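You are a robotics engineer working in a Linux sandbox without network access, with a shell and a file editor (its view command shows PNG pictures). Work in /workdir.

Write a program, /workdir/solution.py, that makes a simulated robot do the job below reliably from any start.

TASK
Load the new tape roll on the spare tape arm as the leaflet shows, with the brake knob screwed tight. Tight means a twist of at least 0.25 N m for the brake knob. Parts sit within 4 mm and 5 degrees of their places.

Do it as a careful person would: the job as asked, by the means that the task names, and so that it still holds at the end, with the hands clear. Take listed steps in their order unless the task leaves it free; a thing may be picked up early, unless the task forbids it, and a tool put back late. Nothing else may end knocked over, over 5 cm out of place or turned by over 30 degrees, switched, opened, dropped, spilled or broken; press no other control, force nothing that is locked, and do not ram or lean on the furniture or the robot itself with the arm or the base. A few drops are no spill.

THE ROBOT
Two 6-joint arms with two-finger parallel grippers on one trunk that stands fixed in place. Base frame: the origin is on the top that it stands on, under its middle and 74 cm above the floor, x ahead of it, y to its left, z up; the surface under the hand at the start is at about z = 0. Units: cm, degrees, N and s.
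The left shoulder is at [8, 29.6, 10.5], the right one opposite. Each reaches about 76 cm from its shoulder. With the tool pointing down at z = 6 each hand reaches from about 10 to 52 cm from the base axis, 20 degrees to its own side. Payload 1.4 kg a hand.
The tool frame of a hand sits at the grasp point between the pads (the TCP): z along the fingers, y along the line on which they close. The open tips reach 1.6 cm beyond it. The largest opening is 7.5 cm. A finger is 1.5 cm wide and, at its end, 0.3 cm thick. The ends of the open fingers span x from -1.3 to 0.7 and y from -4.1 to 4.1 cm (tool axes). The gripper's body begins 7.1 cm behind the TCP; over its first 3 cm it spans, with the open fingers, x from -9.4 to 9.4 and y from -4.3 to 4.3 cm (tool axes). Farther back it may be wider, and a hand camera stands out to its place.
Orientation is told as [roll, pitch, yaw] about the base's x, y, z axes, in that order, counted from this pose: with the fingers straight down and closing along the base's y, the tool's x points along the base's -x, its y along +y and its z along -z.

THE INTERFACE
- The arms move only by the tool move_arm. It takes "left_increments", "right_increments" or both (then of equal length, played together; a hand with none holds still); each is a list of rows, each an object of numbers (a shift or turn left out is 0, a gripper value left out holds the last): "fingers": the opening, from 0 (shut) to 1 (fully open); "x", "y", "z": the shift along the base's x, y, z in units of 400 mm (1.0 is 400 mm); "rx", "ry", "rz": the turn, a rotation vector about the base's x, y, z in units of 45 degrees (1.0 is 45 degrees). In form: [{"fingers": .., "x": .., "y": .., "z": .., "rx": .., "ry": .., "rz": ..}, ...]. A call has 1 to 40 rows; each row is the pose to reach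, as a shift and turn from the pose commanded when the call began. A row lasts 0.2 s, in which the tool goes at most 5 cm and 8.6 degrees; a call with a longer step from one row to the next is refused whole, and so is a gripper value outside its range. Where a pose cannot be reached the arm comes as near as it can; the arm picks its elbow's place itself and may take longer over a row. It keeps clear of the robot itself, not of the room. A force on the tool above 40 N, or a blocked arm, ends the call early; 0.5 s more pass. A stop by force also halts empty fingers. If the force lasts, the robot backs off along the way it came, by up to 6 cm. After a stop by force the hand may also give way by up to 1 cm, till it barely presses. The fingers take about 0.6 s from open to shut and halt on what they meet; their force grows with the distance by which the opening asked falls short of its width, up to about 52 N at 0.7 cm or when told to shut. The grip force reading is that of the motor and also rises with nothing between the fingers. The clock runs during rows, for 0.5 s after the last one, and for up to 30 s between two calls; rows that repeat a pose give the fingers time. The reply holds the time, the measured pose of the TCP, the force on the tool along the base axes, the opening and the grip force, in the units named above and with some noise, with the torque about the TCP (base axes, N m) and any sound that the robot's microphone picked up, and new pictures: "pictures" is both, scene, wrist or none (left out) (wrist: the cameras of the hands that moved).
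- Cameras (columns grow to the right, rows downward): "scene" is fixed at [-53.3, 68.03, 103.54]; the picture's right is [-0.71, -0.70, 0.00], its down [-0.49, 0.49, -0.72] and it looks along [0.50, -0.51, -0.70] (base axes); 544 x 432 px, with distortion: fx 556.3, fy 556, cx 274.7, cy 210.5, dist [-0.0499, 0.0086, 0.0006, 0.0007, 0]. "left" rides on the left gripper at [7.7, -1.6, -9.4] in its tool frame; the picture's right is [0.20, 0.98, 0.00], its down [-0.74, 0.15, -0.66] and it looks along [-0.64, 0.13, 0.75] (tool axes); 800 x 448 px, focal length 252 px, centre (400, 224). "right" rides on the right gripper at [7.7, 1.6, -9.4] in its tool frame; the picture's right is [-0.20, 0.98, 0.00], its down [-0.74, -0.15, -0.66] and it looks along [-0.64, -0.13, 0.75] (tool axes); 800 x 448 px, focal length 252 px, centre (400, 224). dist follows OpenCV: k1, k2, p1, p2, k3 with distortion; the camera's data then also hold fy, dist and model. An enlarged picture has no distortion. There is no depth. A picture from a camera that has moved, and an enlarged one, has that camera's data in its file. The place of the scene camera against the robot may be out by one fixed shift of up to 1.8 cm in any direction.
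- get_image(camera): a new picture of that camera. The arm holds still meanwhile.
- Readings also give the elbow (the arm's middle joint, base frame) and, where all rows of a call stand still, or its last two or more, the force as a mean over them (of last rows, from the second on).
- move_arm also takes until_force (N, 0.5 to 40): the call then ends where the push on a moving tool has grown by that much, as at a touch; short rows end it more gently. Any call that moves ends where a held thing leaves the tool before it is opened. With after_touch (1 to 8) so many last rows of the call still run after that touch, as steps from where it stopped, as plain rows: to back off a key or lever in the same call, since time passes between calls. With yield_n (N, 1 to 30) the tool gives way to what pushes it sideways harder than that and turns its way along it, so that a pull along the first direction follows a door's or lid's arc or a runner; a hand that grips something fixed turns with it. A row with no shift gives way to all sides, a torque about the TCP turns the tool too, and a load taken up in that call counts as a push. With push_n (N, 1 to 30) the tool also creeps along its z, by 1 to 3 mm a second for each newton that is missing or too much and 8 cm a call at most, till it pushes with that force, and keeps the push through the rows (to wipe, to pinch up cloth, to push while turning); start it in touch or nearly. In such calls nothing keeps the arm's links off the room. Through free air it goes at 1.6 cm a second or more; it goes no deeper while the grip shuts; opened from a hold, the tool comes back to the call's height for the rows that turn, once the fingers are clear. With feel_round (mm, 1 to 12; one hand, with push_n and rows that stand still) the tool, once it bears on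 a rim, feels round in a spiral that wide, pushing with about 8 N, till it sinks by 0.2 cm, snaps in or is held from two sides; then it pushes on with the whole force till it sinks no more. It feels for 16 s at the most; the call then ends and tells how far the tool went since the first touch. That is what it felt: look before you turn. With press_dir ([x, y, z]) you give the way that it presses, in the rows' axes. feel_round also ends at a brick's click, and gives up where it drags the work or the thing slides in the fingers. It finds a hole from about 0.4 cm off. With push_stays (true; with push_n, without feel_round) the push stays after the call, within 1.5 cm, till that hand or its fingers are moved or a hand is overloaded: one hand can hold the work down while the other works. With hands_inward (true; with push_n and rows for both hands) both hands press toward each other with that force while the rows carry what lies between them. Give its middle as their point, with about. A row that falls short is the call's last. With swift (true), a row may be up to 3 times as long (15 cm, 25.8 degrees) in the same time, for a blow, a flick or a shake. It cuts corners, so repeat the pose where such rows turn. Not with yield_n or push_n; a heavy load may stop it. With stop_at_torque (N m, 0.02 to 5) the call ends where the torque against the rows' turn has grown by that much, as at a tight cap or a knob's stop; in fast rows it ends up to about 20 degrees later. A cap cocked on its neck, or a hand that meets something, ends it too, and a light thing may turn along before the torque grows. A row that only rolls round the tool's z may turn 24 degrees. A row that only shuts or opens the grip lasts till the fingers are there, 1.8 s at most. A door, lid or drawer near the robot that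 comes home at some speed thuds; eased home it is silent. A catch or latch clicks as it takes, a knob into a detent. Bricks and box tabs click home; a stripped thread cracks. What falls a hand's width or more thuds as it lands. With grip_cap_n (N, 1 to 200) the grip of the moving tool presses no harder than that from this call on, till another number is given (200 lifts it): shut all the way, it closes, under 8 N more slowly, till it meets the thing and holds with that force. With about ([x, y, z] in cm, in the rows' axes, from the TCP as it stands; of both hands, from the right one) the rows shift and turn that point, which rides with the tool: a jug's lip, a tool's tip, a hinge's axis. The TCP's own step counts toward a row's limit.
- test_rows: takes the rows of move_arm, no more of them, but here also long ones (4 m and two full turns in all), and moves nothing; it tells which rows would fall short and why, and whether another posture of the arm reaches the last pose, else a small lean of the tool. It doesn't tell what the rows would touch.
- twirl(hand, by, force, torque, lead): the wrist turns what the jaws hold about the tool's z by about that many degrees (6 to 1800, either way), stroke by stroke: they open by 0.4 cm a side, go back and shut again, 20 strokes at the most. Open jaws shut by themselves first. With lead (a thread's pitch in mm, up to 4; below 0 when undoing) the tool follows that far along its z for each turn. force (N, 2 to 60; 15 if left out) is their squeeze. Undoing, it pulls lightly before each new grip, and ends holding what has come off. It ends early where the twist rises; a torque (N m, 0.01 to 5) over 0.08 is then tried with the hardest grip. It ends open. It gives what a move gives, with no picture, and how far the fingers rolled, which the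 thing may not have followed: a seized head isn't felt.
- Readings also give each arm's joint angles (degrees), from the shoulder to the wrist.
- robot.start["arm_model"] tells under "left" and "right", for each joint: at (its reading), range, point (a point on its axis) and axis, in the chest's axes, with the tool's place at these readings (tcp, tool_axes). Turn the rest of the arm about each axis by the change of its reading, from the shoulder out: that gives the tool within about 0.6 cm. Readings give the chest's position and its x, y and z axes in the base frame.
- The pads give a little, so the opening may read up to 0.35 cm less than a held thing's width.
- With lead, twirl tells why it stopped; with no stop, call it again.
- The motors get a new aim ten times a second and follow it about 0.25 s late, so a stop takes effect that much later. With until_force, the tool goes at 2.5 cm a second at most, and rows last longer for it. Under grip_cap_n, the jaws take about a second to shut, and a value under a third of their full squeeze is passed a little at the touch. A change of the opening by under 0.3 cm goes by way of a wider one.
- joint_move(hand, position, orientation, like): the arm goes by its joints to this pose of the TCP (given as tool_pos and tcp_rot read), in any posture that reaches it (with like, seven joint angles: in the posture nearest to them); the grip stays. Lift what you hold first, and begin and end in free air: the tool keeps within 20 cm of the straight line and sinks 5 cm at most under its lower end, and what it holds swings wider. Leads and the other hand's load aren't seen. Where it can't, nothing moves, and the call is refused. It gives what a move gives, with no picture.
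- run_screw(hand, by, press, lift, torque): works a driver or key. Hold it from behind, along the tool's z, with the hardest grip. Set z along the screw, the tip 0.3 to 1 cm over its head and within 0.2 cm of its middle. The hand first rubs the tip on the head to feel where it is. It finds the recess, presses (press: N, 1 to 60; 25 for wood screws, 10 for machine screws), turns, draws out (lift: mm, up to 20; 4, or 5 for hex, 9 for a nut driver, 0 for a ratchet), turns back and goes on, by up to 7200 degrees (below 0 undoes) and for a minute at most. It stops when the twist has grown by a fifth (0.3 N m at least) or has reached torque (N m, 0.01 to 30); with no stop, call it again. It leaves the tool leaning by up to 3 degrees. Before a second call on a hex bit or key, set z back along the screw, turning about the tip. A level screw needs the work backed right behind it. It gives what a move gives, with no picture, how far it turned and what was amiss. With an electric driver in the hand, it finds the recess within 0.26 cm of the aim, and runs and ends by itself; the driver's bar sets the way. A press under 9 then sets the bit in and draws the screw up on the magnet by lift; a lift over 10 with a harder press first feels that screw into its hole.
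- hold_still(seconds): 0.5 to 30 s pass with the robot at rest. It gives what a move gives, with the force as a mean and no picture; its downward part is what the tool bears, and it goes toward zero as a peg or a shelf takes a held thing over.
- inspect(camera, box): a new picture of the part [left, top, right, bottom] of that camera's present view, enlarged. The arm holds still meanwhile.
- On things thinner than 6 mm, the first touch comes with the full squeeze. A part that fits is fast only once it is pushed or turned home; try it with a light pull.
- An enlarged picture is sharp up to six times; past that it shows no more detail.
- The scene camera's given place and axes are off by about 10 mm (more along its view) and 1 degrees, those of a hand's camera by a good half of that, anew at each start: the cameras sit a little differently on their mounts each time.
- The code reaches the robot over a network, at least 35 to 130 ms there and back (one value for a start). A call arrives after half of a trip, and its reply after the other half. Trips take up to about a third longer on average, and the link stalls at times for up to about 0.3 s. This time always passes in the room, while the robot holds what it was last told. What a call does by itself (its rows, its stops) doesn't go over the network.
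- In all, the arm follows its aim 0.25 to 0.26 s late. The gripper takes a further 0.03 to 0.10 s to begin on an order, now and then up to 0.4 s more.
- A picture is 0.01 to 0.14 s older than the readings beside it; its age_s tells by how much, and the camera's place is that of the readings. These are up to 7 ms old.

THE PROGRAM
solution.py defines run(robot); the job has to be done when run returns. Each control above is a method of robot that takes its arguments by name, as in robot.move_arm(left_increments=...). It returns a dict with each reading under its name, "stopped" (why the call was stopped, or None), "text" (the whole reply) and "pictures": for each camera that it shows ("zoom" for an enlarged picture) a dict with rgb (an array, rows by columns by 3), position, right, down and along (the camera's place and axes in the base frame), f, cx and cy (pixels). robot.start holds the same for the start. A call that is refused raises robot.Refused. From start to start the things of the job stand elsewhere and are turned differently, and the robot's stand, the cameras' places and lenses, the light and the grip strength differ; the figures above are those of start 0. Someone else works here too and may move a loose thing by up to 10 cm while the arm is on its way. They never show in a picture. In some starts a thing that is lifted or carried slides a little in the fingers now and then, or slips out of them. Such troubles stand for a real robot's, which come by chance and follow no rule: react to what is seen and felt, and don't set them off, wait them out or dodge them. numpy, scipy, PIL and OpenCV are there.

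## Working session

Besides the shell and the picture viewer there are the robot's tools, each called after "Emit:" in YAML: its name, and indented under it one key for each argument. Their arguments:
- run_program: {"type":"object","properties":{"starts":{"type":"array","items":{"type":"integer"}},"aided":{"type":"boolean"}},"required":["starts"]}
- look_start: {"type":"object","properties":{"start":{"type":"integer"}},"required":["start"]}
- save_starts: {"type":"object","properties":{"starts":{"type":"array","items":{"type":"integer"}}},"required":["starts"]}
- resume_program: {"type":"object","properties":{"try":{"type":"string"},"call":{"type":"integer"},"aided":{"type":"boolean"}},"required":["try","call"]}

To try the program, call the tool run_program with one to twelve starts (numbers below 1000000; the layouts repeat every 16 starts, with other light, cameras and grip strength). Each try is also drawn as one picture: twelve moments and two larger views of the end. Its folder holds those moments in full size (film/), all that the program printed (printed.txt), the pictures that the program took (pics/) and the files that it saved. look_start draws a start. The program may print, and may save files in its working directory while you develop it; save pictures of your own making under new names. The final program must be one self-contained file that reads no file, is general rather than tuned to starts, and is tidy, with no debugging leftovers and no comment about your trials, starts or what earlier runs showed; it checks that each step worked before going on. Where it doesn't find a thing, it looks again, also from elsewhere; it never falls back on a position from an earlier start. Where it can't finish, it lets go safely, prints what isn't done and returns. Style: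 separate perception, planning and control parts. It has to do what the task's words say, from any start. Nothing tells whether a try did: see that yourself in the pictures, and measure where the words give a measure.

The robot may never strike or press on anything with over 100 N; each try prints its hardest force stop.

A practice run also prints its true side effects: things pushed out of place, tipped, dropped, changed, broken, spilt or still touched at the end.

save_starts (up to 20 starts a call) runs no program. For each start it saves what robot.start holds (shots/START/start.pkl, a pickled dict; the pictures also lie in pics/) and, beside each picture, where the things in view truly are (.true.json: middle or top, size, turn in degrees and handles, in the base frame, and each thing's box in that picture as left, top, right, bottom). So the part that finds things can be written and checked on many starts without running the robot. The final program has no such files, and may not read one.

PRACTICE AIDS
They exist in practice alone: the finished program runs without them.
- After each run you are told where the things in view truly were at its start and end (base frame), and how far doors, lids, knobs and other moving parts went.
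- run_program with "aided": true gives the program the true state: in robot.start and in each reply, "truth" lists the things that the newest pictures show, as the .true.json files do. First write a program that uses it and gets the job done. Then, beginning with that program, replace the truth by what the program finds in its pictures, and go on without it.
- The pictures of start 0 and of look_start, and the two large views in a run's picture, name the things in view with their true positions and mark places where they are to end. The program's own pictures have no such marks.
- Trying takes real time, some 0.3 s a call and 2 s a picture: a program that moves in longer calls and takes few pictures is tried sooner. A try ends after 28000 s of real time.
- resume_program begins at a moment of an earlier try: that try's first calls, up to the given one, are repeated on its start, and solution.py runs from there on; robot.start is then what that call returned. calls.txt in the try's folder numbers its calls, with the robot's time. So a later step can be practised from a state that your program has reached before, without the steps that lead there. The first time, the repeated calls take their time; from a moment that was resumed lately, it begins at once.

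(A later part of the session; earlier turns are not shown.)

```bash
cd /workdir && cat src/d_planning.py
```

```text
# ======================================================================================
# Planning: grips, places to look from, and ways that keep clear
# ======================================================================================

SURVEY = np.radians([(turn, -5, 68, 83, 52, 112) for turn in (50, 20, -15, -50)])
SURVEY_AGAIN = np.radians([(turn, -25, 95, 80, 90, 0) for turn in (85, 55, 25, -5, -35, -65)])
WATCH = np.radians((-30, -5, 68, 83, 52, 112))
HOVER = SPINDLE_TIP + 1.6       # height of a part's underside as it comes over the spindle
FRONT = 37.0                    # beyond this the leaflet may stand, leaning back
START_STEPS = 5                 # steps of 7.5 degrees by which the knob is started on its thread
LIMIT_MARGIN = 3 * DEG
JOINT_COST = np.array([1.0, 1.0, 0.8, 0.6, 0.5, 0.3])

OBSTACLES = {name: [Tube(thing.radius, 0, thing.height)] for name, thing in THINGS.items()}
OBSTACLES["hub"] = [Tube(4.8, 0, 0.3), Tube(3.8, 0, 4.7), Tube(1.3, 0, 6.6)]
OBSTACLES["disc"] = THINGS["disc"].solids
OBSTACLES["arm"] = [box((-2.8, 20), (-3, 3), (0, 3.4)), box((7, 17), (-5.5, 5.5), (0, 2.5)), Tube(0.6, 0, SPINDLE_TIP)]


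def load_balls(name):
    """Balls that fill a carried part, in its own frame."""
    layers = {"hub": ((4.0, 0.8, 0.85, 16), (2.0, 0.8, 0.85, 8), (0, 0.8, 0.85, 1), (2.0, 3.0, 1.9, 6)),
              "roll": ((6.0, 2.3, 2.4, 16), (7.1, 1.0, 1.1, 24), (4.8, 1.0, 1.1, 16)),
              "disc": ((4.4, 0.8, 0.85, 16), (2.4, 0.8, 0.85, 9), (0, 1.0, 1.05, 1)),
              "knob": ((1.2, 1.15, 1.2, 6), (0, 1.15, 1.2, 1))}[name]
    return np.vstack([np.c_[ring(r, z, count), np.full(count, size)] for r, z, size, count in layers])


def tallest(world):
    """The height of the tallest part that is not mounted or held; it may be pushed anywhere."""
    return max((THINGS[name].height for name in ORDER if world.parent.get(name) is None), default=0)


def outreach(world, hand, postures):
    """For each posture, how far forward a board that leans back must stand to be clear of the arm."""
    centres, radii = world.balls(hand, postures)
    x, z = centres[..., 0] + radii, centres[..., 2]
    return np.where(z - radii < 28, x - 0.5 * z, 0).max(-1)


def clearance(world, hand, postures, gap=None, skip=(), others=None, floor=0.0):
    """For each posture, how far the arm and its load stay from everything else.

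    Things named in `skip` don't count.  `others` are the postures of the other arm to keep clear of.
    The fingers and the load keep above the height `floor`, if one is given.
    """
    tool, joints = world.arm(hand, postures)
    centres, radii = robot_balls(tool, joints, world.gap[hand] if gap is None else gap)
    body, wrist = centres[..., :LINK_BALLS - 4, :], LINK_BALLS
    low = wrist + len(HAND_BALLS)
    for name in world.on(hand):
        load = load_balls(name)
        centres = np.concatenate([centres, carry(tool @ world.value[name], load[:, :3])], -2)
        radii = np.r_[radii, load[:, 3]]

    def apart(these, other_centres, other_radii):
        gaps = length(centres[..., these, None, :] - other_centres[..., None, :, :]) - other_radii
        return (gaps - radii[these, None]).min((-1, -2))

    moving = slice(2, None)
    heights = centres[..., 2] - radii
    room = [heights[..., 2:low].min(-1) if floor is None else heights[..., 2:].min(-1) - floor,
            apart(moving, MAST_BALLS[:, :3], MAST_BALLS[:, 3]),
            apart(slice(wrist, None), body[..., :6, :], radii[:6])]
    for q in [None] if others is None else others:
        room.append(apart(moving, *world.balls(other_hand(hand), q)) - 1.0)
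    for name, parent in world.parent.items():
        if parent != hand and name not in skip:
            local = carry(inverse(world.pose(name)), centres[..., moving, :])
            room += [(solid.distance(local) - radii[moving]).min(-1) for solid in OBSTACLES[name]]
    return np.min(room, axis=0)


def find_way(world, hand, goal, margin=2.5):
    """Postures from where the arm is to `goal`, joined by joint moves that keep clear."""
    start = world.q[hand]
    ends = np.array([start, goal])
    floor = tallest(world)
    end_room, end_places = clearance(world, hand, ends, floor=floor), world.arm(hand, ends)[0][:, :3, 3]
    front = max(FRONT, outreach(world, hand, ends).max() + 0.5)

    def clear(postures):
        away = length(world.arm(hand, postures)[0][:, None, :3, 3] - end_places)
        needed = np.minimum((end_room - 0.3 + 0.12 * away).min(1), margin)
        return (clearance(world, hand, postures, floor=floor) > needed) & (outreach(world, hand, postures) < front)

    def passable(a, b):
        return clear(np.linspace(a, b, int(np.abs(b - a).max() / (1.5 * DEG)) + 3)).all()

    if passable(start, goal):
        return [goal]
    random = np.random.default_rng(1)
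    limits = world.chain[hand].limits + (LIMIT_MARGIN, -LIMIT_MARGIN)
    for spread in (0.6, 1.0, 2.0):
        share = np.clip(random.uniform(-0.4, 1.4, (300, 1)), 0, 1)
        nodes = start + share * (goal - start) + spread * random.normal(size=(300, 6)) * np.radians([8, 16, 14, 12, 6, 6])
        nodes = np.clip(nodes, *limits.T)
        nodes = np.vstack([ends, nodes[clear(nodes)][:120]])
        cost = length((nodes[:, None] - nodes) * JOINT_COST) + 0.05
        checked = np.zeros(cost.shape, bool)
        for _ in range(400):
            before = shortest_path(cost, indices=0, return_predecessors=True)[1]
            if before[1] < 0:
                break
            route = [1]
            while route[0] != 0:
                route.insert(0, before[route[0]])
            for a, b in zip(route, route[1:]):
                if not checked[a, b] and not passable(nodes[a], nodes[b]):
                    cost[a, b] = cost[b, a] = np.inf
                    break
                checked[a, b] = checked[b, a] = True
            else:
                return list(nodes[route[1:]])
    raise Setback(f"no clear way for the {hand} arm")


@dataclass
class Grip:
    """How a hand holds a part: leaning outward by `tilt`, pointing toward `azimuth`."""
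    name: str
    hand: str
    tilt: float
    side: int           # the side of the roll's wall that is held
    azimuth: float = 0.0

    def pose(self, place):
        """The tool's pose when the part stands at the pose `place`, whose turn does not count."""
        thing = THINGS[self.name]
        axes = turned((0, 0, self.azimuth)) @ turned((0, -self.tilt, 0)) @ np.diag([-1.0, 1, -1])
        tip = (0, 0, thing.grip_height) + self.side * thing.grip_offset * axes[:, 1]
        return unspun(place) @ frame(tip - FINGERTIP * axes[:, 2], axes)

    def approach(self, world, place):
        """The pose, above whatever stands about, from which the fingers go straight in."""
        thing = THINGS[self.name]
        rise = max(thing.height, tallest(world) - place[2, 3]) + 2.8 - thing.grip_height
        if length(place[:2, 3] - world.pose("arm")[:2, 3]) < 3:
            return shift(z=max(rise, SPINDLE_TIP + 1.5 - place[2, 3] - thing.grip_height)) @ self.pose(place)
        return self.pose(place) @ shift(z=-rise / np.cos(self.tilt))

    def opening(self):
        return min(THINGS[self.name].grip_width + 2.6, FULL_GAP)


def on_spindle(world, height):
    return world.pose("arm") @ shift(z=height)


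def carrying_pose(world, grip, place):
    """The tool's pose that puts the part, as it truly sits in the fingers, at `place`."""
    held = world.value[grip.name]
    return unspun(place) @ spin(heading(grip.pose(place) @ held)) @ inverse(held)


def bearing(world, hand, place):
    """The direction from an arm's foot to a place."""
    dx, dy, _ = place[:3, 3] - world.arm(hand)[1][0]
    return np.arctan2(dy, dx)


def posture_for(world, hand, poses, place):
    """Postures for tool poses near `place`, in the arm's usual bend, and their margins."""
    inward = world.chain[hand].axes[0, 2]
    return world.posture(hand, poses, np.r_[inward * bearing(world, hand, place), np.radians([15, 85, 60, 90, 0])])


def rate_grips(world, style, place, turns, poses_of, skip):
    """The grips of one style, turned by `turns` from the bearing, and their costs (infinite: not possible)."""
    grips = [replace(style, azimuth=bearing(world, style.hand, place) + turn) for turn in turns]
    q, margin = posture_for(world, style.hand, np.array([poses_of(grip) for grip in grips]), place)
    margin = margin.min(1)
    able = margin > LIMIT_MARGIN
    costs = np.full(len(grips), np.inf)
    if able.any():
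        q = q[able]
        room = clearance(world, style.hand, q, style.opening(), skip, [WATCH], floor=None).min(1)
        cost = (np.abs(turns[able]) / (60 * DEG) + 2 * np.maximum(1 - margin[able] / (12 * DEG), 0)
                + 3 * np.maximum(1 - room / 3, 0) + np.maximum(45 * DEG - q[..., 2].min(1), 0)
                + np.maximum(outreach(world, style.hand, q).max(1) - FRONT, 0) / 3)
        costs[able] = np.where(room > 0.8, cost, np.inf)
    return grips, costs


def table_grip(world, style, place):
    """The best grip of a style for taking or leaving a part at a place on the table: (cost, grip)."""
    grips, costs = rate_grips(world, style, place, np.radians(np.arange(-105, 106, 15)),
                              lambda grip: [grip.pose(place), *between(grip.pose(place), grip.approach(world, place), 3)],
                              [style.name])
    return costs.min(), grips[costs.argmin()]


def spindle_grips(world, style, heights):
    """The grips of a style that can hold a part on the spindle at all of `heights`, and their costs."""
    grips, costs = rate_grips(world, style, on_spindle(world, 0), np.radians(np.arange(-60, 61, 7.5)),
                              lambda grip: [grip.pose(on_spindle(world, z)) for z in heights],
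                              [*world.on("arm"), style.name, "arm"])
    if style.name == "roll":
        finger = np.array([grip.azimuth for grip in grips]) + style.side * 82 * DEG
        from_gap = np.abs(wrap(finger - heading(world.pose("hub")) - 60 * DEG, 120 * DEG))
        costs += np.where(from_gap < 22 * DEG, from_gap / (20 * DEG), np.inf)
    return grips, costs


def spindle_grip(world, style):
    """The best grip of a style for lowering a part onto the spindle: (cost, grip)."""
    grips, costs = spindle_grips(world, style, (HOVER + 1.5 * (style.name == "roll"), THINGS[style.name].seat - 0.5))
    if style.name == "knob":        # it has to be turned onto the thread before the fingers let go
        costs += np.r_[[np.inf] * START_STEPS, costs[:-START_STEPS]] / 2
    return costs.min(), grips[costs.argmin()]


def grip_styles(name):
    """(cost, style) for every way of holding a part."""
    return [(abs(tilt - 20) / 15, Grip(name, hand, tilt * DEG, side)) for hand in HANDS for tilt in range(5, 50, 5)
            for side in ((1, -1) if THINGS[name].grip_offset else (1,))]


def cheapest(plans):
    """The rest of the (cost, ...) tuple with the least cost; None if none is possible."""
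    cost, *plan = min(plans, key=lambda plan: plan[0], default=(np.inf,))
    return plan if np.isfinite(cost) else None


def mounting_styles(world, name):
    """(cost, grip at the spindle) for every style in which a part can be mounted."""
    rated = [(cost, *spindle_grip(world, style)) for cost, style in grip_styles(name)]
    return [(cost + more, grip) for cost, more, grip in rated if np.isfinite(more)]


def plan_transfer(world, name, styles=None):
    """The grips at the table and at the spindle with which one hand can mount a part; None if none can."""
    plans = []
    for cost, at_spindle in mounting_styles(world, name) if styles is None else styles:
        more, at_table = table_grip(world, at_spindle, world.pose(name))
        plans.append((cost + more, at_table, at_spindle))
    return cheapest(plans)


def mounted_before(name):
    """The places that the parts before `name` will have, for `World.supposing`."""
    return {earlier: ("arm", shift(z=THINGS[earlier].seat)) for earlier in ORDER[:ORDER.index(name)]}


def in_the_way(world, name):
    """The later parts that could no longer be lifted once `name` is on the spindle."""
    foot = world.pose("arm")[:2, 3]
    return [later for later in ORDER[ORDER.index(name) + 1:] if later in world.on(None)
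            and length(world.pose(later)[:2, 3] - foot) < THINGS[name].radius + THINGS[later].radius + 2.5]


def free_spots(world, name):
    """Places on the table with room all round for a part, nearest first."""
    radius = THINGS[name].radius
    spots = np.array([(x, y, 1.0) for x in np.arange(14, FRONT - radius - 2, 3) for y in np.arange(-45, 46, 3)])
    room = [length(spots[:, :2] - world.pose("arm")[:2, 3]) - THINGS["roll"].radius - 2,
            *(length(spots[:, :2] - world.arm(hand)[1][0, :2]) - 9 for hand in HANDS)]
    for other in ["arm", *world.on(None)]:
        if other != name:
            room += [solid.distance(carry(inverse(world.pose(other)), spots)) for solid in OBSTACLES[other]]
    spots = spots[np.min(room, axis=0) > radius + 4.5]
    return [shift(x, y) for x, y, _ in spots[np.argsort(length(spots - world.pose(name)[:3, 3]))]]


def plan_relay(world, name):
    """Two grips and a spot: moving a part there lets one hand mount it when its turn has come."""
    takes = [(cost, *table_grip(world, style, world.pose(name))) for cost, style in grip_styles(name)]
    takes = sorted(((cost + more, grip) for cost, more, grip in takes if np.isfinite(more)), key=lambda take: take[0])
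    later = {earlier: place for earlier, place in mounted_before(name).items() if world.parent.get(earlier) != "arm"}
    with world.supposing(**later):
        styles = sorted(mounting_styles(world, name), key=lambda style: style[0])[:4]
    for limit in (1.5, np.inf):
        for spot in free_spots(world, name)[:80]:
            with world.supposing(**later, **{name: (None, spot)}):
                if min((table_grip(world, style, spot)[0] for _, style in styles), default=np.inf) >= limit:
                    continue
            for _, at_table in takes[:6]:
                cost, at_spot = table_grip(world, at_table, spot)
                if cost < 2 * limit:
                    return at_table, at_spot, spot
    raise Setback(f"no hand can bring the {THINGS[name].title} within reach")


def plan_strokes(world):
    """The grip in the middle of the widest easy arc for turning the knob, and how far that reaches to each side."""
    plans = []
    for cost, style in grip_styles("knob"):
        grips, low = spindle_grips(world, style, (THREAD_START + 0.5, THINGS["knob"].seat - 0.5))
        _, high = spindle_grips(world, style, (HOVER,))
        plans += [(cost + high[k] + low[k - n:k + n + 1].max() - n, grips[k], n * 7.5 * DEG)
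                  for n in range(3, 9) for k in range(n, len(grips) - n)]
    if not cheapest(plans):
        raise Setback("no hand can turn the knob")
    return cheapest(plans)


def viewpoint(world, hand, points, elevation, others=None, across=None, unlike=()):
    """A posture from which a hand's camera has `points` in clear sight, from about `elevation`.

    It keeps clear of the other arm at `others`, looks across the level direction `across`,
    and stays away from the camera places in `unlike`.
    """
    random = np.random.default_rng(2)
    q = random.uniform(*np.radians([(-70, -70, 40, -20, 45, -110), (110, 45, 140, 84, 135, 110)]), (30000, 6))
    mount = world.value[hand, "mount"]
    tool = world.arm(hand, q)[0]
    eyes = (tool @ mount)[:, :3, 3]
    sight = np.mean(points, 0) - eyes
    rise = np.arcsin(-unit(sight)[:, 2])
    cost = (np.abs(rise - elevation) / (12 * DEG) + np.abs(length(sight) - 22) / 6
            + length((q - world.q[hand]) * JOINT_COST) / 1.5)
    if across is not None:
        cost += 3 * np.abs(unit(sight[:, :2]) @ unit(across[:2]))
    for eye in unlike:
        cost += 10 * (length(eyes - eye) < 8)
    in_tool = np.einsum("npi,nij->npj", points - tool[:, None, :3, 3], tool[:, :3, :3])
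    seen = carry(inverse(mount), in_tool)
    framed = np.flatnonzero((np.abs(seen[..., :2]) < seen[..., 2:] * (1.35, 0.8)).all((1, 2)))
    framed = framed[np.argsort(cost[framed])][:1500]
    rays = (in_tool[framed] - mount[:3, 3]).reshape(-1, 3)
    hidden = np.isfinite(HAND_SHADE.hit(mount[:3, 3], rays)).reshape(len(framed), -1).any(1)
    best = framed[~hidden][:200]
    for other in [None] if others is None else others:
        centres, radii = (column[:LINK_BALLS + len(HAND_BALLS)] for column in world.balls(other_hand(hand), other))
        lines = points - eyes[best, None]
        share = np.clip(np.einsum("npi,nbi->npb", lines, centres - eyes[best, None]) / (lines ** 2).sum(-1)[..., None], 0, 1)
        miss = length(eyes[best, None, None] + share[..., None] * lines[:, :, None] - centres)
        cost[best] += 4 * (miss < radii).any(2).mean(1)
    best = best[(clearance(world, hand, q[best], others=others, floor=tallest(world)) > 3.5)
                & (outreach(world, hand, q[best]) < FRONT)]
    if not len(best):
        raise Setback(f"no place for the {hand} camera to look from")
    return q[best[cost[best].argmin()]]
```

```bash
cd /workdir && cat src/e_control.py src/f_looking.py
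```

```text
# ======================================================================================
# Control: moving the arms and taking pictures
# ======================================================================================

DITHER = np.radians([0.6, 1.0, -1.0, 1.0, 0.8, 0.7])


class Stopped(Setback):
    """The robot ended a move early."""


class Arm:
    """Drives one arm through postures (as its motors read them) and keeps track of its command."""

    def __init__(self, rig, hand):
        self.rig, self.world, self.hand = rig, rig.world, hand
        self.chain = self.world.chain[hand]
        self.aim = self.world.q[hand].copy()    # the posture it is told to have
        self.sag = np.zeros(6)                  # what a load adds to that
        self.opening = FULL_GAP

    def load(self):
        return next(iter(self.world.on(self.hand)), None)

    def pose(self):
        """Where the tool truly is."""
        return self.world.pose(self.hand)

    def resting(self):
        """The posture it would come to if its joints had no friction."""
        return self.aim + self.sag

    def aimed_pose(self):
        return self.world.arm(self.hand, self.resting())[0]

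    def postures(self, poses):
        q, margin = self.world.posture(self.hand, np.asarray(poses), self.resting())
        if np.min(margin) < 0:
            raise Setback(f"the {self.hand} arm cannot reach there")
        return q

    def play(self, postures, **options):
        """One row for each posture."""
        for first in range(0, len(postures), 40):
            aims = np.asarray(postures[first:first + 40]) - self.sag
            start, poses = self.chain.forward(self.aim)[0], self.chain.forward(aims)[0]
            steps = np.c_[(poses - start)[:, :3, 3] / 40, turn_of(poses[:, :3, :3] @ start[:3, :3].T) / (45 * DEG)]
            rows = [dict(zip(("x", "y", "z", "rx", "ry", "rz"), step), fingers=self.opening / FULL_GAP)
                    for step in steps.tolist()]
            reply = self.rig.call("move_arm", **{self.hand + "_increments": rows}, **options)
            cut_short = reply["stopped"] or "out of reach" in reply["text"]
            self.aim = self.world.q[self.hand].copy() if cut_short else aims[-1]
            self.rig.check_loads()
            if cut_short:
                raise Stopped(f"the {self.hand} arm stopped: {reply['stopped'] or 'out of reach'}")

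    def glide(self, postures, pace=3.5, **options):
        """Through the postures by joint moves, at `pace` cm a row at most, easing in and out."""
        corners = [self.resting(), *postures]
        dense = np.vstack([corners[0], *(np.linspace(a, b, 31)[1:] for a, b in zip(corners, corners[1:]))])
        poses = self.chain.forward(dense)[0]
        swing = length(turn_of(poses[1:, :3, :3] @ np.swapaxes(poses[:-1, :3, :3], 1, 2)))
        way = np.maximum(length(np.diff(poses[:, :3, 3], axis=0)), swing / (1.9 * DEG))
        rows = np.r_[0, np.cumsum(way / pace + 1e-9)]
        speed = np.minimum(np.arange(1, int(rows[-1]) + 4), 3.0)
        progress = np.cumsum(np.minimum(speed, speed[::-1]) if len(speed) > 5 else np.ones(len(speed)))
        self.play(np.array([np.interp(progress / progress[-1] * rows[-1], rows, column) for column in dense.T]).T,
                  **options)

    def travel(self, goal):
        if np.abs(goal - self.resting()).max() > 3 * DEG:
            self.glide(find_way(self.world, self.hand, goal), 2.5 if self.load() else 4.0)

    def travel_to(self, pose, place):
        q, margin = posture_for(self.world, self.hand, pose, place)
        if margin < 0:
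            raise Setback(f"the {self.hand} arm cannot reach there")
        self.glide(find_way(self.world, self.hand, q), 2.5 if self.load() else 4.0)

    def slide(self, pose, pace=1.0):
        """Take the tool straight to a true pose."""
        self.glide(self.postures(between(self.aimed_pose(), pose, 6)), pace)

    def settle(self, strength=1.6):
        """Shake the friction out of the joints with a fading dither, and learn where the arm rests."""
        fade = strength * np.r_[np.linspace(1, 0, 9) * (-1) ** np.arange(9), 0]
        self.play(self.resting() + fade[:, None] * DITHER)
        if self.load():
            self.sag = self.world.q[self.hand] - self.aim
        else:
            self.aim, self.sag = self.world.q[self.hand].copy(), np.zeros(6)

    def relax(self):
        """Aim at where the arm is, so that it neither bears nor presses."""
        self.sag = np.zeros(6)
        self.glide([self.world.q[self.hand]])

    def set_fingers(self, opening):
        self.opening = opening
        self.play([self.resting()] * 5)

    def grips(self, name):
        return abs(self.world.gap[self.hand] - THINGS[name].grip_width) < 0.6


class Rig:
    """The robot, with every reply passed on to the filter."""

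    def __init__(self, robot):
        self.robot, self.reply = robot, robot.start
        self.world = World(robot.start)
        self.arms = {hand: Arm(self, hand) for hand in HANDS}
        self.tints = {hand: [] for hand in HANDS}

    def call(self, control, **arguments):
        try:
            self.reply = getattr(self.robot, control)(**arguments)
        except self.robot.Refused as refusal:
            raise Setback(f"{control} was refused: {refusal}") from refusal
        self.world.read(self.reply)
        return self.reply

    def check_loads(self):
        for arm in self.arms.values():
            name = arm.load()
            if name and self.world.gap[arm.hand] < THINGS[name].grip_width - 1.2:
                self.world.lose(name)
                arm.sag = np.zeros(6)
                raise Setback(f"the {THINGS[name].title} slipped out of the fingers")

    def tint(self, hand):
        return np.median(self.tints[hand], axis=0) if self.tints[hand] else 1.0

    def wide_view(self, hand, learn_tint=False):
        picture = self.robot.get_image(camera=hand)["pictures"][hand]
        tint = table_tint(self.world, View(hand, picture, self.reply)) if learn_tint else None
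        if tint is not None:
            self.tints[hand].append(tint)
        return View(hand, picture, self.reply, self.tint(hand))

    def close_view(self, hand, points):
        """An enlarged picture of some points; None if the camera does not face them."""
        whole = View(hand, self.robot.start["pictures"][hand], self.reply)
        seen = carry(inverse(self.world.pose(whole.camera)), points)
        pixels = whole.project(seen[seen[:, 2] > 3])
        if not whole.inside(pixels).any():
            return None
        low, high = np.clip([pixels.min(0), pixels.max(0)], 0, whole.size)
        half = whole.size / 2 * np.clip(((high - low + 12) / whole.size).max(), 1 / 6, 1)
        middle = np.clip((low + high) / 2, half, whole.size - half)
        reply = self.robot.inspect(camera=hand, box=np.r_[middle - half, middle + half].round().astype(int).tolist())
        return View(hand, reply["pictures"]["zoom"], self.reply, self.tint(hand))


# ======================================================================================
# The job: looking
# ======================================================================================

ON_TABLE = np.r_[1, 1, 0.01, 0.1 * DEG, 0.1 * DEG, 3 * DEG]     # doubt about a thing that stands on the table
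SLIDE = np.r_[0.25, 0.03, 0.25, 0.3 * DEG, 3 * DEG, 0.3 * DEG]  # how a held part can slide between the pads


def extent(world, name, margin=0.6):
    """Points that enclose a thing (of the tape arm: its spindle and what lies round its foot)."""
    thing = THINGS[name]
    if name == "arm":
        local = np.vstack([ring(4.0 + margin, 0, 8), ring(margin, SPINDLE_TIP + margin, 4)])
    else:
        local = np.vstack([ring(thing.radius + margin, z, 12) for z in (-margin, thing.height + margin)])
    return carry(world.pose(name), local)


def study(rig, hand, names, any_turn=False):
    """Enlarge some things in a hand's camera and refine them; tells for each what `track` found."""
    view = rig.close_view(hand, np.vstack([extent(rig.world, name) for name in names]))
    return [view and track(rig.world, view, name, any_turn) for name in names]


def study_load(rig, arm, observer=None):
    """Measure how a part sits in the fingers, where it may have slid since the last look."""
    world, name = rig.world, arm.load()
    pads = inverse(world.value[name]) @ shift(z=FINGERTIP / 2)
    for allowance in (1, 4):
        world.loosen(name, allowance * SLIDE, pads)
        if any([study(rig, hand, [name])[0] for hand in (arm.hand, observer) if hand]):
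            return
    arm.set_fingers(0)
    raise Setback(f"the {THINGS[name].title} does not show in the fingers")


def glance(rig, hand):
    """Check what is known against a wide view, and find anew what is lost or has been moved."""
    world, view = rig.world, rig.wide_view(hand)
    track(world, view, hand)
    gone = [name for name in list(world.parent) if track(world, view, name) is False and name in world.on(None)]
    for name in gone + [name for name in THINGS if name not in world.parent]:
        before = world.save()
        if locate(world, [view], [name]):
            world.restore(before)


def leave_start(rig):
    for arm in rig.arms.values():
        arm.slide(shift(-6, 0, 8) @ arm.aimed_pose() @ nudge(np.r_[0, 0, 0, 0, -15 * DEG, 0]), 2.0)
    for arm in rig.arms.values():
        arm.glide([np.radians((-10, -25, 85, 80, 90, 0))], 4.0)


def survey(rig):
    """Look over the whole table from above, find the things and calibrate both arms on them."""
    world, views = rig.world, []
    for hand, arm in rig.arms.items():
        for posture in SURVEY:
            arm.travel(posture)
            views.append(rig.wide_view(hand, learn_tint=True))
            track(world, views[-1], hand)
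            views[-1].slopes.clear()
        arm.travel(WATCH)
    locate(world, views, ("roll", "disc", "arm", "hub", "knob"))
    calibrate(world, views)
    world.read(rig.reply)


def search(rig, name):
    """Look from one place after another until a lost thing is found."""
    for postures, arm in product((SURVEY, SURVEY_AGAIN), rig.arms.values()):
        for posture in postures:
            if name not in rig.world.parent:
                arm.travel(posture)
                glance(rig, arm.hand)
        arm.travel(WATCH)
    if name not in rig.world.parent:
        raise Setback(f"the {THINGS[name].title} is not to be seen")


def watch_spindle(rig, hand, radius, heights, others=None, across=None):
    """Bring a hand's camera to where it sees a stretch of the spindle from the side."""
    points = carry(rig.world.pose("arm"), np.vstack([ring(radius, z, 6) for z in heights]))
    rig.arms[hand].travel(viewpoint(rig.world, hand, points, 22 * DEG, others, across))
    glance(rig, hand)


def study_spindle(rig, hand):
    """Refine a camera against the tape arm and what is on it already."""
    return any(study(rig, hand, ["arm", *rig.world.on("arm")]))


def measure_seat(rig, name, hands):
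    """Measure a part that was let go on the spindle."""
    world = rig.world
    for allowance in (1, 3):
        world.loosen(name, allowance * np.r_[0.15, 0.15, 0.4, 2 * DEG, 2 * DEG, 0])
        if any([study(rig, hand, [name], any_turn=True)[0] for hand in hands]):
            return
    world.lose(name)
    raise Setback(f"the {THINGS[name].title} does not show on the spindle")


def sits_at(world, name, height):
    """Whether a part is on the spindle, upright, and no higher than `height`."""
    if world.parent.get(name) != "arm":
        return False
    pose = world.value[name]
    return length(pose[:2, 3]) < 0.35 and pose[2, 3] < height + 0.3 and lean(pose) < 3.5 * DEG
```

```bash
cd /workdir && cat src/g_handling.py src/h_job.py
```

```text
# ======================================================================================
# The job: handling
# ======================================================================================

TIGHT = 0.5         # N m beyond the joints' friction: twice what the task asks
THREAD_TURNS = (THREAD_START - THINGS["knob"].seat) / THREAD_PITCH


def reach_for(rig, grip):
    """Bring the open fingers round a part, guided by close looks."""
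    world, arm, name = rig.world, rig.arms[grip.hand], grip.name
    expected = world.pose(name)

    def look(any_turn):
        if world.parent[name] is None:
            world.loosen(name, 0.3 * ON_TABLE)
        if not study(rig, grip.hand, [name], any_turn)[0]:
            world.lose(name)
            raise Setback(f"the {THINGS[name].title} is not where it was")

    arm.opening = grip.opening()
    arm.travel_to(grip.approach(world, expected), expected)
    arm.settle()
    before = {other: world.pose(other)[:3, 3] for other in world.parent}
    glance(rig, grip.hand)
    look(any_turn=True)
    if any(length(world.pose(other)[:3, 3] - place) > 1.5 for other, place in before.items()):
        raise Setback("something has been moved")
    arm.slide(grip.approach(world, world.pose(name)))
    arm.glide(arm.postures(between(arm.aimed_pose(), grip.pose(world.pose(name)) @ shift(z=-0.4), 6)), 1.0, until_force=18)
    arm.settle(1.0)
    look(any_turn=False)
    arm.slide(shift(z=-0.2) @ grip.pose(world.pose(name)))


def close_on(rig, grip):
    arm = rig.arms[grip.hand]
    arm.set_fingers(0)
    if not arm.grips(grip.name):
        rig.world.lose(grip.name)
        raise Setback(f"the fingers missed the {THINGS[grip.name].title}")


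def take(rig, grip):
    """Pick a part up and lift it clear."""
    world, arm, name = rig.world, rig.arms[grip.hand], grip.name
    reach_for(rig, grip)
    close_on(rig, grip)
    place = world.pose(name)
    world.hand_over(name, grip.hand, np.r_[[0.25] * 3, 3 * DEG, 3 * DEG, 4 * DEG])
    clear = grip.approach(world, place)
    arm.slide(shift(z=3.0) @ grip.pose(place))
    arm.slide(shift(z=max(HOVER - place[2, 3] - (clear - grip.pose(place))[2, 3], 0) if place[2, 3] > 2 else 2.0) @ clear)
    arm.settle()
    study_load(rig, arm)


def lower(rig, grip, place):
    """Lower the held part until it stops, wiggling it past whatever it catches on.  True if it got to `place`."""
    world, arm = rig.world, rig.arms[grip.hand]

    def height():
        return (inverse(place) @ world.pose(grip.name))[2, 3]

    aim, wiggles = height(), 0
    while True:
        before, aim = height(), aim - 0.7
        arm.slide(carrying_pose(world, grip, place @ shift(z=aim)), 0.4)
        if height() < -1.0:
            return False
        if before - height() > 0.25 or height() - aim < 0.8:
            continue
        if height() < 0.35 or wiggles == 2:
            return height() < 0.35
        wiggles += 1
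        a = np.linspace(0, 4 * np.pi, 28)[1:]
        sway = np.sin(a / 4)[:, None] * np.c_[np.cos(a), np.sin(a), 0 * a, 4 * DEG * np.cos(a / 2), 4 * DEG * np.sin(a / 2), 0 * a]
        arm.play(arm.postures([carrying_pose(world, grip, place @ shift(z=aim) @ nudge(0.35 * wiggles * twist))
                               for twist in sway]))
        aim = min(aim + 0.7, height())


def let_go(rig, grip, parent):
    """Open the fingers without dragging the part, and draw them out."""
    world, arm, name = rig.world, rig.arms[grip.hand], grip.name
    arm.relax()
    world.hand_over(name, parent, np.r_[0.1, 0.1, 0.1, DEG, DEG, 4 * DEG])
    arm.set_fingers(THINGS[name].grip_width + (0.8 if name == "roll" else 2.0))
    arm.slide(grip.approach(world, world.pose(name)))


def put_down(rig, grip, spot):
    """Stand the held part on the table."""
    world, arm, name = rig.world, rig.arms[grip.hand], grip.name
    arm.travel_to(carrying_pose(world, grip, shift(z=tallest(world) + 3) @ spot), spot)
    arm.settle()
    glance(rig, grip.hand)
    study_load(rig, arm)
    if clearance(world, grip.hand, arm.postures([carrying_pose(world, grip, spot)]), floor=None)[0] < 0.5:
        raise Setback("the place on the table is no longer free")
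    arm.slide(carrying_pose(world, grip, shift(z=1.0) @ spot))
    if not lower(rig, grip, spot):
        raise Setback(f"the {THINGS[name].title} did not come down on the table")
    let_go(rig, grip, None)
    x, y, _ = world.pose(name)[:3, 3]
    world.put(name, None, shift(x, y) @ spin(heading(world.pose(name))), 0.4 * ON_TABLE)
    if not study(rig, grip.hand, [name], any_turn=True)[0]:
        world.lose(name)
        raise Setback(f"the {THINGS[name].title} does not stand where it was put")


def line_up(rig, grip, height):
    """Hold the part over the spindle until both cameras agree that it is on the axis."""
    world, arm, observer = rig.world, rig.arms[grip.hand], other_hand(grip.hand)
    for _ in range(4):
        arm.slide(carrying_pose(world, grip, on_spindle(world, height)))
        arm.settle(1.2)
        sighted = [study_spindle(rig, hand) for hand in (grip.hand, observer)]
        study_load(rig, arm, observer)
        miss = inverse(on_spindle(world, height)) @ world.pose(grip.name)
        if any(sighted) and length(miss[:2, 3]) < 0.1 and lean(miss) < 1.0 * DEG:
            return


def mount(rig, grip):
    """Lower the held part onto the spindle, let go and see how it sits.  The knob is started on its thread."""
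    world, arm, observer = rig.world, rig.arms[grip.hand], other_hand(grip.hand)
    name, thing = grip.name, THINGS[grip.name]
    rest = THREAD_START if name == "knob" else thing.seat
    arm.travel_to(carrying_pose(world, grip, on_spindle(world, HOVER)), world.pose("arm"))
    arm.settle()
    way = arm.postures([carrying_pose(world, grip, on_spindle(world, z)) for z in np.linspace(HOVER, rest, 3)])
    watch_spindle(rig, observer, min(thing.radius, 5), (thing.seat, HOVER + 0.7 * thing.height), way,
                  (world.pose("arm") - world.pose((grip.hand, "mount")))[:3, 3])
    study_load(rig, arm, observer)
    for _ in range(3):
        line_up(rig, grip, thing.capture + 0.6)
        if lower(rig, grip, on_spindle(world, rest)):
            break
        arm.slide(carrying_pose(world, grip, on_spindle(world, thing.capture + 1.2)), 0.5)
    else:
        raise Setback(f"the {thing.title} does not go onto the spindle")
    if name == "knob":
        turned_grip = replace(grip, azimuth=grip.azimuth - START_STEPS * 7.5 * DEG)
        arm.glide(arm.postures([carrying_pose(world, replace(grip, azimuth=azimuth), on_spindle(world, rest - 0.7))
                                for azimuth in np.linspace(grip.azimuth, turned_grip.azimuth, 5)]), 2.0)
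        grip = turned_grip
    let_go(rig, grip, "arm")
    measure_seat(rig, name, (observer, grip.hand))
    if not sits_at(world, name, rest):
        raise Setback(f"the {thing.title} does not sit right")
    world.hold_to(name, shift(z=rest), (0.1, 0.1, 0.1 if name == "knob" else 0.05, 0.5 * DEG, 0.5 * DEG))


class Screwing:
    """Turns the knob stroke by stroke, with the hand swinging round the spindle."""

    def __init__(self, rig):
        self.rig, self.world = rig, rig.world
        self.grip, self.reach = plan_strokes(rig.world)
        self.arm = rig.arms[self.grip.hand]
        self.idle_twists = []

    def pose(self, turn, press=0.0):
        grip = replace(self.grip, azimuth=self.grip.azimuth + turn)
        return grip.pose(on_spindle(self.world, self.world.value["knob"][2, 3] - press))

    def position(self):
        """How far the hand has truly swung from the middle of its arc."""
        return heading(self.arm.pose() @ inverse(self.pose(0)))

    def swing(self, turn, press=0.0, pace=4.0, **options):
        now = heading(self.arm.aimed_pose() @ inverse(self.pose(0)))
        self.arm.glide(self.arm.postures([self.pose(a, press) for a in np.linspace(now, turn, 13)[1:]]), pace, **options)

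    def twist(self):
        """The torque with which the knob resists being turned clockwise, joint friction included."""
        reply, hand = self.rig.reply, self.grip.hand
        lever = (self.arm.pose() - self.world.pose("arm"))[:3, 3] / 100
        return reply[hand + "_wrist_torque"][2] + np.cross(lever, reply[hand + "_wrist_force"])[2]

    def regrip(self, turn):
        self.arm.set_fingers(THINGS["knob"].grip_width + 1.6)
        self.swing(turn)
        close_on(self.rig, self.grip)

    def stroke(self, sense, press):
        """One stroke, clockwise if `sense` is 1.  True if the knob resisted before its end."""
        self.regrip(sense * self.reach)
        start, resisted = self.position(), False
        try:
            self.swing(-sense * self.reach, press, 2.5, **({"stop_at_torque": 0.3} if sense > 0 else {}))
            self.idle_twists += [self.twist()] * (sense > 0)
        except Stopped:
            resisted = True
        turn = self.position() - start
        self.world.turn("knob", turn)
        self.world.value["knob"] = shift(z=turn / (2 * np.pi) * THREAD_PITCH) @ self.world.value["knob"]
        return resisted

    def measure(self):
        """The knob's height as the camera sees it, with the fingers open in the middle of their arc."""
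        self.arm.set_fingers(self.grip.opening())
        self.swing(0.0)
        self.arm.settle(1.0)
        study_spindle(self.rig, self.grip.hand)
        self.world.loosen("knob", (0.02, 0.02, 0.3, 0.5 * DEG, 0.5 * DEG, 0))
        if not study(self.rig, self.grip.hand, ["knob"], any_turn=True)[0]:
            raise Setback("the brake knob does not show between the fingers")
        return self.world.value["knob"][2, 3]

    def run_down(self):
        """Screw the knob down until it resists.  False if it does not follow the thread."""
        strokes = int(np.ceil(2 * np.pi / self.reach))      # for two turns
        height = self.world.value["knob"][2, 3]
        for _ in range(int(THREAD_TURNS)):
            press = 0.6 if height > THREAD_START - 0.12 else 0.15
            if any(self.stroke(1, press) for _ in range(strokes)):
                return True
            height = self.measure()
        return False

    def pull_tight(self):
        """Go on in small steps until the measured twist is high enough; returns it."""
        friction = max(np.median(self.idle_twists), 0) if self.idle_twists else 0.2
        twists = []
        for _ in range(3):
            self.regrip(self.reach / 2)
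            for turn in np.arange(self.reach / 2, -self.reach, -4 * DEG)[1:]:
                self.arm.play(self.arm.postures([self.pose(turn)] * 2))
                twists.append(self.twist() - friction)
                if min(twists[-3:]) > TIGHT and len(twists) >= 3:
                    self.arm.relax()
                    return min(twists[-3:])
            self.arm.relax()
        raise Setback("the brake knob does not get tight")

    def undo(self):
        """Screw the knob back up until it is loose."""
        for _ in range(int((THREAD_START - self.world.value["knob"][2, 3]) / THREAD_PITCH * np.pi / self.reach) + 3):
            self.stroke(-1, 0.0)

    def leave(self):
        self.arm.set_fingers(self.grip.opening())
        self.swing(0.0)
        self.arm.slide(self.grip.approach(self.world, self.world.pose("knob")))


def tighten(rig):
    """Screw the knob down on the disc and tighten it; returns the twist that was measured."""
    screwing = Screwing(rig)
    rig.arms[other_hand(screwing.grip.hand)].travel(WATCH)
    reach_for(rig, screwing.grip)
    if not screwing.run_down() or screwing.measure() > THINGS["knob"].seat + 0.3:
        screwing.undo()
        screwing.leave()
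        return None
    twist = screwing.pull_tight()
    screwing.leave()
    return twist


# ======================================================================================
# The job: the order of the steps, and what to do after a setback
# ======================================================================================

TRIES = 10


def stand_back(rig):
    for arm in sorted(rig.arms.values(), key=lambda arm: -arm.pose()[2, 3]):
        if not arm.load():
            arm.opening = FULL_GAP
            arm.travel(WATCH)


def set_aside(rig, name):
    at_table, at_spot, spot = plan_relay(rig.world, name)
    take(rig, at_table)
    put_down(rig, at_spot, spot)
    stand_back(rig)


def fit(rig, name):
    """Bring a part from wherever it is onto the spindle."""
    world = rig.world
    for needed in ("arm", name):
        if needed not in world.parent:
            search(rig, needed)
    for later in in_the_way(world, name):
        set_aside(rig, later)
    if world.parent[name] == "arm":
        plan = cheapest(mounting_styles(world, name))
        plan = plan and plan * 2
    else:
        plan = plan_transfer(world, name)
        if not plan:
            set_aside(rig, name)
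            plan = plan_transfer(world, name)
    if not plan:
        raise Setback(f"no hand can bring the {THINGS[name].title} to the spindle")
    take(rig, plan[0])
    mount(rig, plan[1])


def back_out(arm):
    """Open empty fingers and draw them back from among the things."""
    world = arm.world
    arm.relax()
    arm.set_fingers(min(max(arm.opening, world.gap[arm.hand] + 1.0), FULL_GAP))
    rise = max(tallest(world), SPINDLE_TIP * (length((arm.pose() - world.pose("arm"))[:2, 3]) < 10)) + 4 - arm.pose()[2, 3]
    ways = [arm.pose() @ shift(z=-share * rise) for share in (1.1, 0.8, 0.5)]
    reachable = [pose for pose in ways if world.posture(arm.hand, pose, arm.resting())[1] > 0]
    if rise > 0 and reachable:
        arm.slide(reachable[0])


def put_away(rig, arm):
    """Stand a held part on the nearest free place."""
    world, name = rig.world, arm.load()
    part = world.pose(name)
    if length((part - world.pose("arm"))[:2, 3]) < 3 and part[2, 3] < HOVER:
        arm.slide(shift(z=HOVER - part[2, 3]) @ arm.aimed_pose(), 0.5)
    stand_back(rig)
    axes = world.value[name][:3, :3]
    style = Grip(name, arm.hand, np.arctan2(-axes[0, 2], -axes[2, 2]), 1 if world.value[name][1, 3] < 0 else -1)
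    for spot in free_spots(world, name):
        cost, grip = table_grip(world, style, spot)
        if np.isfinite(cost):
            return put_down(rig, grip, spot)
    raise Setback(f"no free place for the {THINGS[name].title}")


def recover(rig):
    """Get both hands empty and clear."""
    for _ in range(3):
        try:
            for arm in rig.arms.values():
                if not arm.load():
                    back_out(arm)
            for arm in rig.arms.values():
                if arm.load():
                    put_away(rig, arm)
            return stand_back(rig)
        except Setback as setback:
            print(f"While clearing the hands: {setback}.")


def persist(rig, step, *arguments):
    """Repeat a step until it gives a result."""
    for _ in range(TRIES):
        try:
            result = step(rig, *arguments)
            stand_back(rig)
            if result:
                return result
        except Setback as setback:
            print(f"Setback: {setback}.")
            recover(rig)
    return None


def seat_part(rig, name):
    if not sits_at(rig.world, name, THINGS[name].seat):
        fit(rig, name)
    return True


def fasten_knob(rig):
    if not sits_at(rig.world, "knob", THREAD_START):
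        fit(rig, "knob")
    twist = tighten(rig)
    if twist is None:
        stand_back(rig)
        fit(rig, "knob")
    return twist


def run(robot):
    rig = Rig(robot)
    leave_start(rig)
    survey(rig)
    for name in ORDER[:-1]:
        if not persist(rig, seat_part, name):
            print("Not done:", name)
            return
    twist = persist(rig, fasten_knob)
    print("Done" if twist else "Not done: knob", twist)
```

```bash
cd /workdir && cat dev/devlog.py dev/replay.py dev/refit.py dev/viz.py build.py dev/resume0.py; ls runs; ls runs/013_start0 | head -20; cat runs/013_start0/printed.txt | head -30
```

```text
import pickle,time,sys,traceback,copy
np.set_printoptions(precision=2,suppress=True,linewidth=200)
class Log:
    def __init__(s,robot):
        s.r=robot;s.start=robot.start;s.Refused=robot.Refused;s.f=open('log.pkl','wb');s.n=0;s.truth={};s.put('start',{},robot.start);s.t=0
    def put(s,n,k,r):
        r=dict(r);r['pictures']={c:dict(p,rgb=cv2.imencode('.jpg',p['rgb'][...,::-1],[cv2.IMWRITE_JPEG_QUALITY,98,cv2.IMWRITE_JPEG_SAMPLING_FACTOR,cv2.IMWRITE_JPEG_SAMPLING_FACTOR_444])[1],bgr=True) for c,p in r.get('pictures',{}).items()}
        for t in r.get('truth') or []: s.truth[t['name'].split()[-1]]=t
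        pickle.dump((n,k,r),s.f);s.f.flush()
    def __getattr__(s,n):
        if n.startswith('__'): raise AttributeError(n)
        def f(**k):
            r=getattr(s.r,n)(**k);s.n+=1;s.put(n,k,r);s.t=r.get('time_s',s.t)
            odd=[l for l in r['text'].split('\n') if not l.startswith(('left_','right_','time_s','chest','left joints','right joints'))]
            if odd and n not in('inspect','get_image'): note('!',odd)
            return r
        return f
DETAIL=open('detail.txt','w')
def note(*a):
    print(f'[{RIG[0].robot.n} {RIG[0].robot.t:.0f}s]',*a,file=DETAIL,flush=True)
_print=print
def say(*a):
    _print(f'[{RIG[0].robot.n}]',*a);note('**',*a)
_track,_match=track,match_outline
VIEWS=open('views.pkl','wb');LAST=[];STATES=open('states.pkl','wb')
def match_outline(w,v,k,*a):
    m=_match(w,v,k,*a);LAST.append(m);return m
def track(w,v,key,*a,**k):
    LAST.clear();r=_track(w,v,key,*a,**k);ms=[m for m in LAST if m]
    if ms:
        m=max(ms,key=lambda m:m.quality)
        if RIG[0].robot.n>23 and key not in HANDS: note(f'      {v.hand} x{v.focal/251.6:.1f} {key} {r} n{m.count} q{m.quality:.2f}',m.twist[:3],np.degrees(m.twist[3:]))
        pickle.dump(dict(n=RIG[0].robot.n,hand=v.hand,key=key,ok=r,q_=m.quality,value=w.value,parent=w.parent,q=w.q,gap=w.gap,tint=RIG[0].tint(v.hand),focal=v.focal),VIEWS);VIEWS.flush()
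    return r
RIG=[]
_Rig=Rig
def Rig(robot):
    RIG.append(_Rig(Log(robot)));return RIG[0]
def tell(name):
    rig=RIG[0];w=rig.world
    if name not in w.parent or 'arm' not in w.parent: return f'{name} lost'
    t=rig.robot.truth.get(name);P=w.pose(name);A=w.pose('arm')
    c=carry(P,[(0,0,THINGS[name].height/2)])[0]-A[:3,3]
    return f"{name}@{w.parent[name]} {c} lean {lean(P)/DEG:.1f}"+(f" | truth {t['centre']} {t['tilt']}" if t else '')
def feel(arm):
    r=arm.rig.reply;h=arm.hand;D=arm.pose();A=arm.aimed_pose()
    return f'z {D[2,3]:.2f} lag {(D-A)[:3,3]} {np.degrees(turn_of(D[:3,:3]@A[:3,:3].T))} F {r[h+"_wrist_force"]} M {r[h+"_wrist_torque"]} gap {r[h+"_finger_gap"]}'
def snapshot(tag):
    rig=RIG[0];w=rig.world
    pickle.dump(dict(n=rig.robot.n,tag=tag,w=(w.value,w.parent,w.covariance,w.q,w.gap),tints=rig.tints,reply=dict(rig.reply,pictures={}),arms={h:(a.aim,a.sag,a.opening) for h,a in rig.arms.items()}),STATES);STATES.flush()
def short(x):
    if isinstance(x,Grip): return f'<{x.name} {x.hand} t{x.tilt/DEG:.0f} s{x.side} a{x.azimuth/DEG:.0f}>'
    if isinstance(x,np.ndarray) and x.shape==(4,4): return str(x[:3,3])
    if isinstance(x,Arm): return x.hand
    return str(x) if isinstance(x,(str,int,float,bool)) else ''
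def traced(f,owner=None):
    def g(*a,**k):
        name=next((x.name if isinstance(x,Grip) else x for x in a if isinstance(x,Grip) or isinstance(x,str) and x in THINGS),None)
        if name is None: name=next((x.load() for x in a if isinstance(x,Arm)),None)
        if f.__name__ in('fit','tighten','recover','search'): snapshot(f.__name__)
        note('>',f.__name__,*map(short,a))
        try: r=f(*a,**k)
        except Setback as e: note('X',f.__name__,e);raise
        if owner: note('<',f.__name__,short(r),'twist %.2f'%a[0].twist(),feel(a[0].arm),tell('knob'))
        else: note('<',f.__name__,short(r),tell(name) if name else '')
        return r
    return g
for _n in 'fit tighten recover search set_aside take reach_for put_down mount line_up lower let_go study_load measure_seat put_away'.split(): globals()[_n]=traced(globals()[_n])
for _n in 'stroke measure pull_tight undo'.split(): setattr(Screwing,_n,traced(getattr(Screwing,_n),True))
_slide=Arm.slide
def slide(s,*a,**k):
    _slide(s,*a,**k)
    if s.load(): note('    slide',feel(s))
Arm.slide=slide
_survey=survey
def survey(rig):
    _survey(rig)
    for n in THINGS: note(tell(n))
    if 'arm' in rig.world.parent: note('spindle',rig.world.pose('arm')[:3,3],heading(rig.world.pose('arm'))/DEG)
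def print(*a,**k):
    if k: _print(*a,**k)
    else: say(*a)
import pickle,cv2,numpy as np,sys
sys.path.insert(0,'/workdir/dev')
import core as C
from viz import *
def stream(path):
    with open(path,'rb') as f:
        while True:
            try: yield pickle.load(f)
            except EOFError: return
def dec(r):
    return dict(r,pictures={c:dict(p,rgb=np.ascontiguousarray(cv2.imdecode(p['rgb'],-1)[...,::-1 if p.get('bgr') else 1])) for c,p in r.get('pictures',{}).items()})
class Run:
    def __init__(s,d):
        s.log=list(stream(f'/workdir/runs/{d}/log.pkl'));s.views=list(stream(f'/workdir/runs/{d}/views.pkl'));s.start=dec(s.log[0][2])
    def at(s,n):
        v=[v for v in s.views if v['n']==n][-1]
        w=C.World(s.start);w.value,w.parent,w.q,w.gap=v['value'],v['parent'],v['q'],v['gap']
        r=dec(s.log[n][2]);p=list(r['pictures'].values())[0]
        return w,C.View(v['hand'],p,None,v['tint'])
    def truth(s,n):
        T={}
        for _,_,r in s.log[:n+1]:
            for t in r.get('truth') or []: T[t['name'].split()[-1]]=t
        return T
if __name__=='__main__':
    R=Run(sys.argv[1]);ims=[]
    for n in map(int,sys.argv[3:]):
        w,v=R.at(n);im=overlay(C,w,v,list(w.parent),1);cv2.putText(im,str(n),(5,20),0,.7,(255,255,255),2);ims.append(im)
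    sheet(ims,sys.argv[2])
import sys;sys.path.insert(0,'/workdir/dev')
from replay import *
from core import *
R=Run(sys.argv[1]);ims=[]
for a in sys.argv[3:]:
    n,key=a.split(':');w,v=R.at(int(n));rel=inverse(w.pose(v.camera))@w.pose(key)
    m=match_outline(w,v,key,rel,np.diag(np.r_[[.3]*3,[1*DEG]*3]**2));w.value[key]=w.value[key]@nudge(m.twist)
    im=overlay(C,w,v,[key],1);cv2.putText(im,f'{a} q{m.quality:.2f}',(5,20),0,.7,(255,255,255),2);ims.append(im)
sheet(ims,sys.argv[2])
import numpy as np, cv2
from PIL import Image
def overlay(C,world,view,keys,scale=2,gamma=.75):
    im=cv2.resize((255*np.clip(view.rgb/255,0,1)**gamma).astype(np.uint8),None,fx=scale,fy=scale,interpolation=cv2.INTER_CUBIC)
    for key in keys:
        pose=C.inverse(world.pose(view.camera))@world.pose(key)
        o=C.Outline(world,view,key,pose)
        if not len(o): continue
        px,_=view.flow(pose,o.points)
        tol=.45+.015*view.focal/np.median(C.carry(pose,o.points)[:,2])
        off,st=C.find_edges(view,o,px,2*tol)
        for q,a,b in zip(px,off,st):
            cv2.circle(im,tuple((q*scale*8-4).astype(int)),9,(0,255,0) if b>.25 and abs(a)<tol else (255,255,0) if b>.25 else (255,0,255),-1,cv2.LINE_AA,3)
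    return im
def sheet(ims,path,cols=2):
    H=max(i.shape[0] for i in ims);W=max(i.shape[1] for i in ims);m=np.zeros((H*((len(ims)+cols-1)//cols),W*cols,3),np.uint8)
    for k,i in enumerate(ims): m[k//cols*H:k//cols*H+i.shape[0],k%cols*W:k%cols*W+i.shape[1]]=i
    Image.fromarray(m).save(path)
import glob,sys,os
os.chdir('/workdir')
src=''.join(open(f).read() for f in sorted(glob.glob('src/*.py'))).rstrip()+'\n'
open('dev/core.py','w').write(src)
if len(sys.argv)>1:
    open('solution.py','w').write(src if sys.argv[1]=='final' else src+''.join('\n'+open(f'dev/{n}.py').read() for n in sys.argv[1:]))
def stream(path):
    with open(path,'rb') as f:
        while True:
            try: yield pickle.load(f)
            except EOFError: return
def resumed(robot,d,n):
    log=list(stream(f'/workdir/runs/{d}/log.pkl'));start=log[0][2]
    start=dict(start,pictures={c:dict(p,rgb=cv2.imdecode(p['rgb'],-1)) for c,p in start['pictures'].items()})
    class R:
        Refused=robot.Refused
        def __getattr__(s,k): return getattr(robot,k)
    r=R();r.start=start
    rig=Rig(r);w=rig.world
    v=[v for v in stream(f'/workdir/runs/{d}/views.pkl') if v['n']<=n][-1]
    w.value,w.parent,w.q,w.gap=v['value'],v['parent'],v['q'],v['gap']
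    w.doubt_calibration(.05)
    for k in w.parent: w.forget(k,(.1,.1,.1,.01,.01,.05))
    rig.reply=[l[2] for l in log[:n+1] if 'left_tool_pos' in l[2]][-1];w.read(rig.reply)
    return rig,log
002_start1
003_start7
004_start12
004_start14
004_start15
004_start3
004_start4
004_start5
004_start7
004_start9
005_start15
005_start4
006_start4
007_start4
008_start4
009_start6
010_start6
011_start6
012_start6
013_start0
013_start1
013_start2
013_start3
calls.txt
detail.txt
film
film.png
log.pkl
pics
printed.txt
solution.py
states.pkl
views.pkl
[199] Setback: the brake knob is not where it was.
[218] Setback: the brake knob is not where it was.
[237] Setback: the brake knob is not where it was.
[256] Setback: the brake knob is not where it was.
[275] Setback: the brake knob is not where it was.
[294] Setback: the brake knob is not where it was.
[313] Setback: the brake knob is not where it was.
[332] Setback: the brake knob is not where it was.
[351] Setback: the brake knob is not where it was.
[370] Setback: the brake knob is not where it was.
[376] Not done: knob None
```

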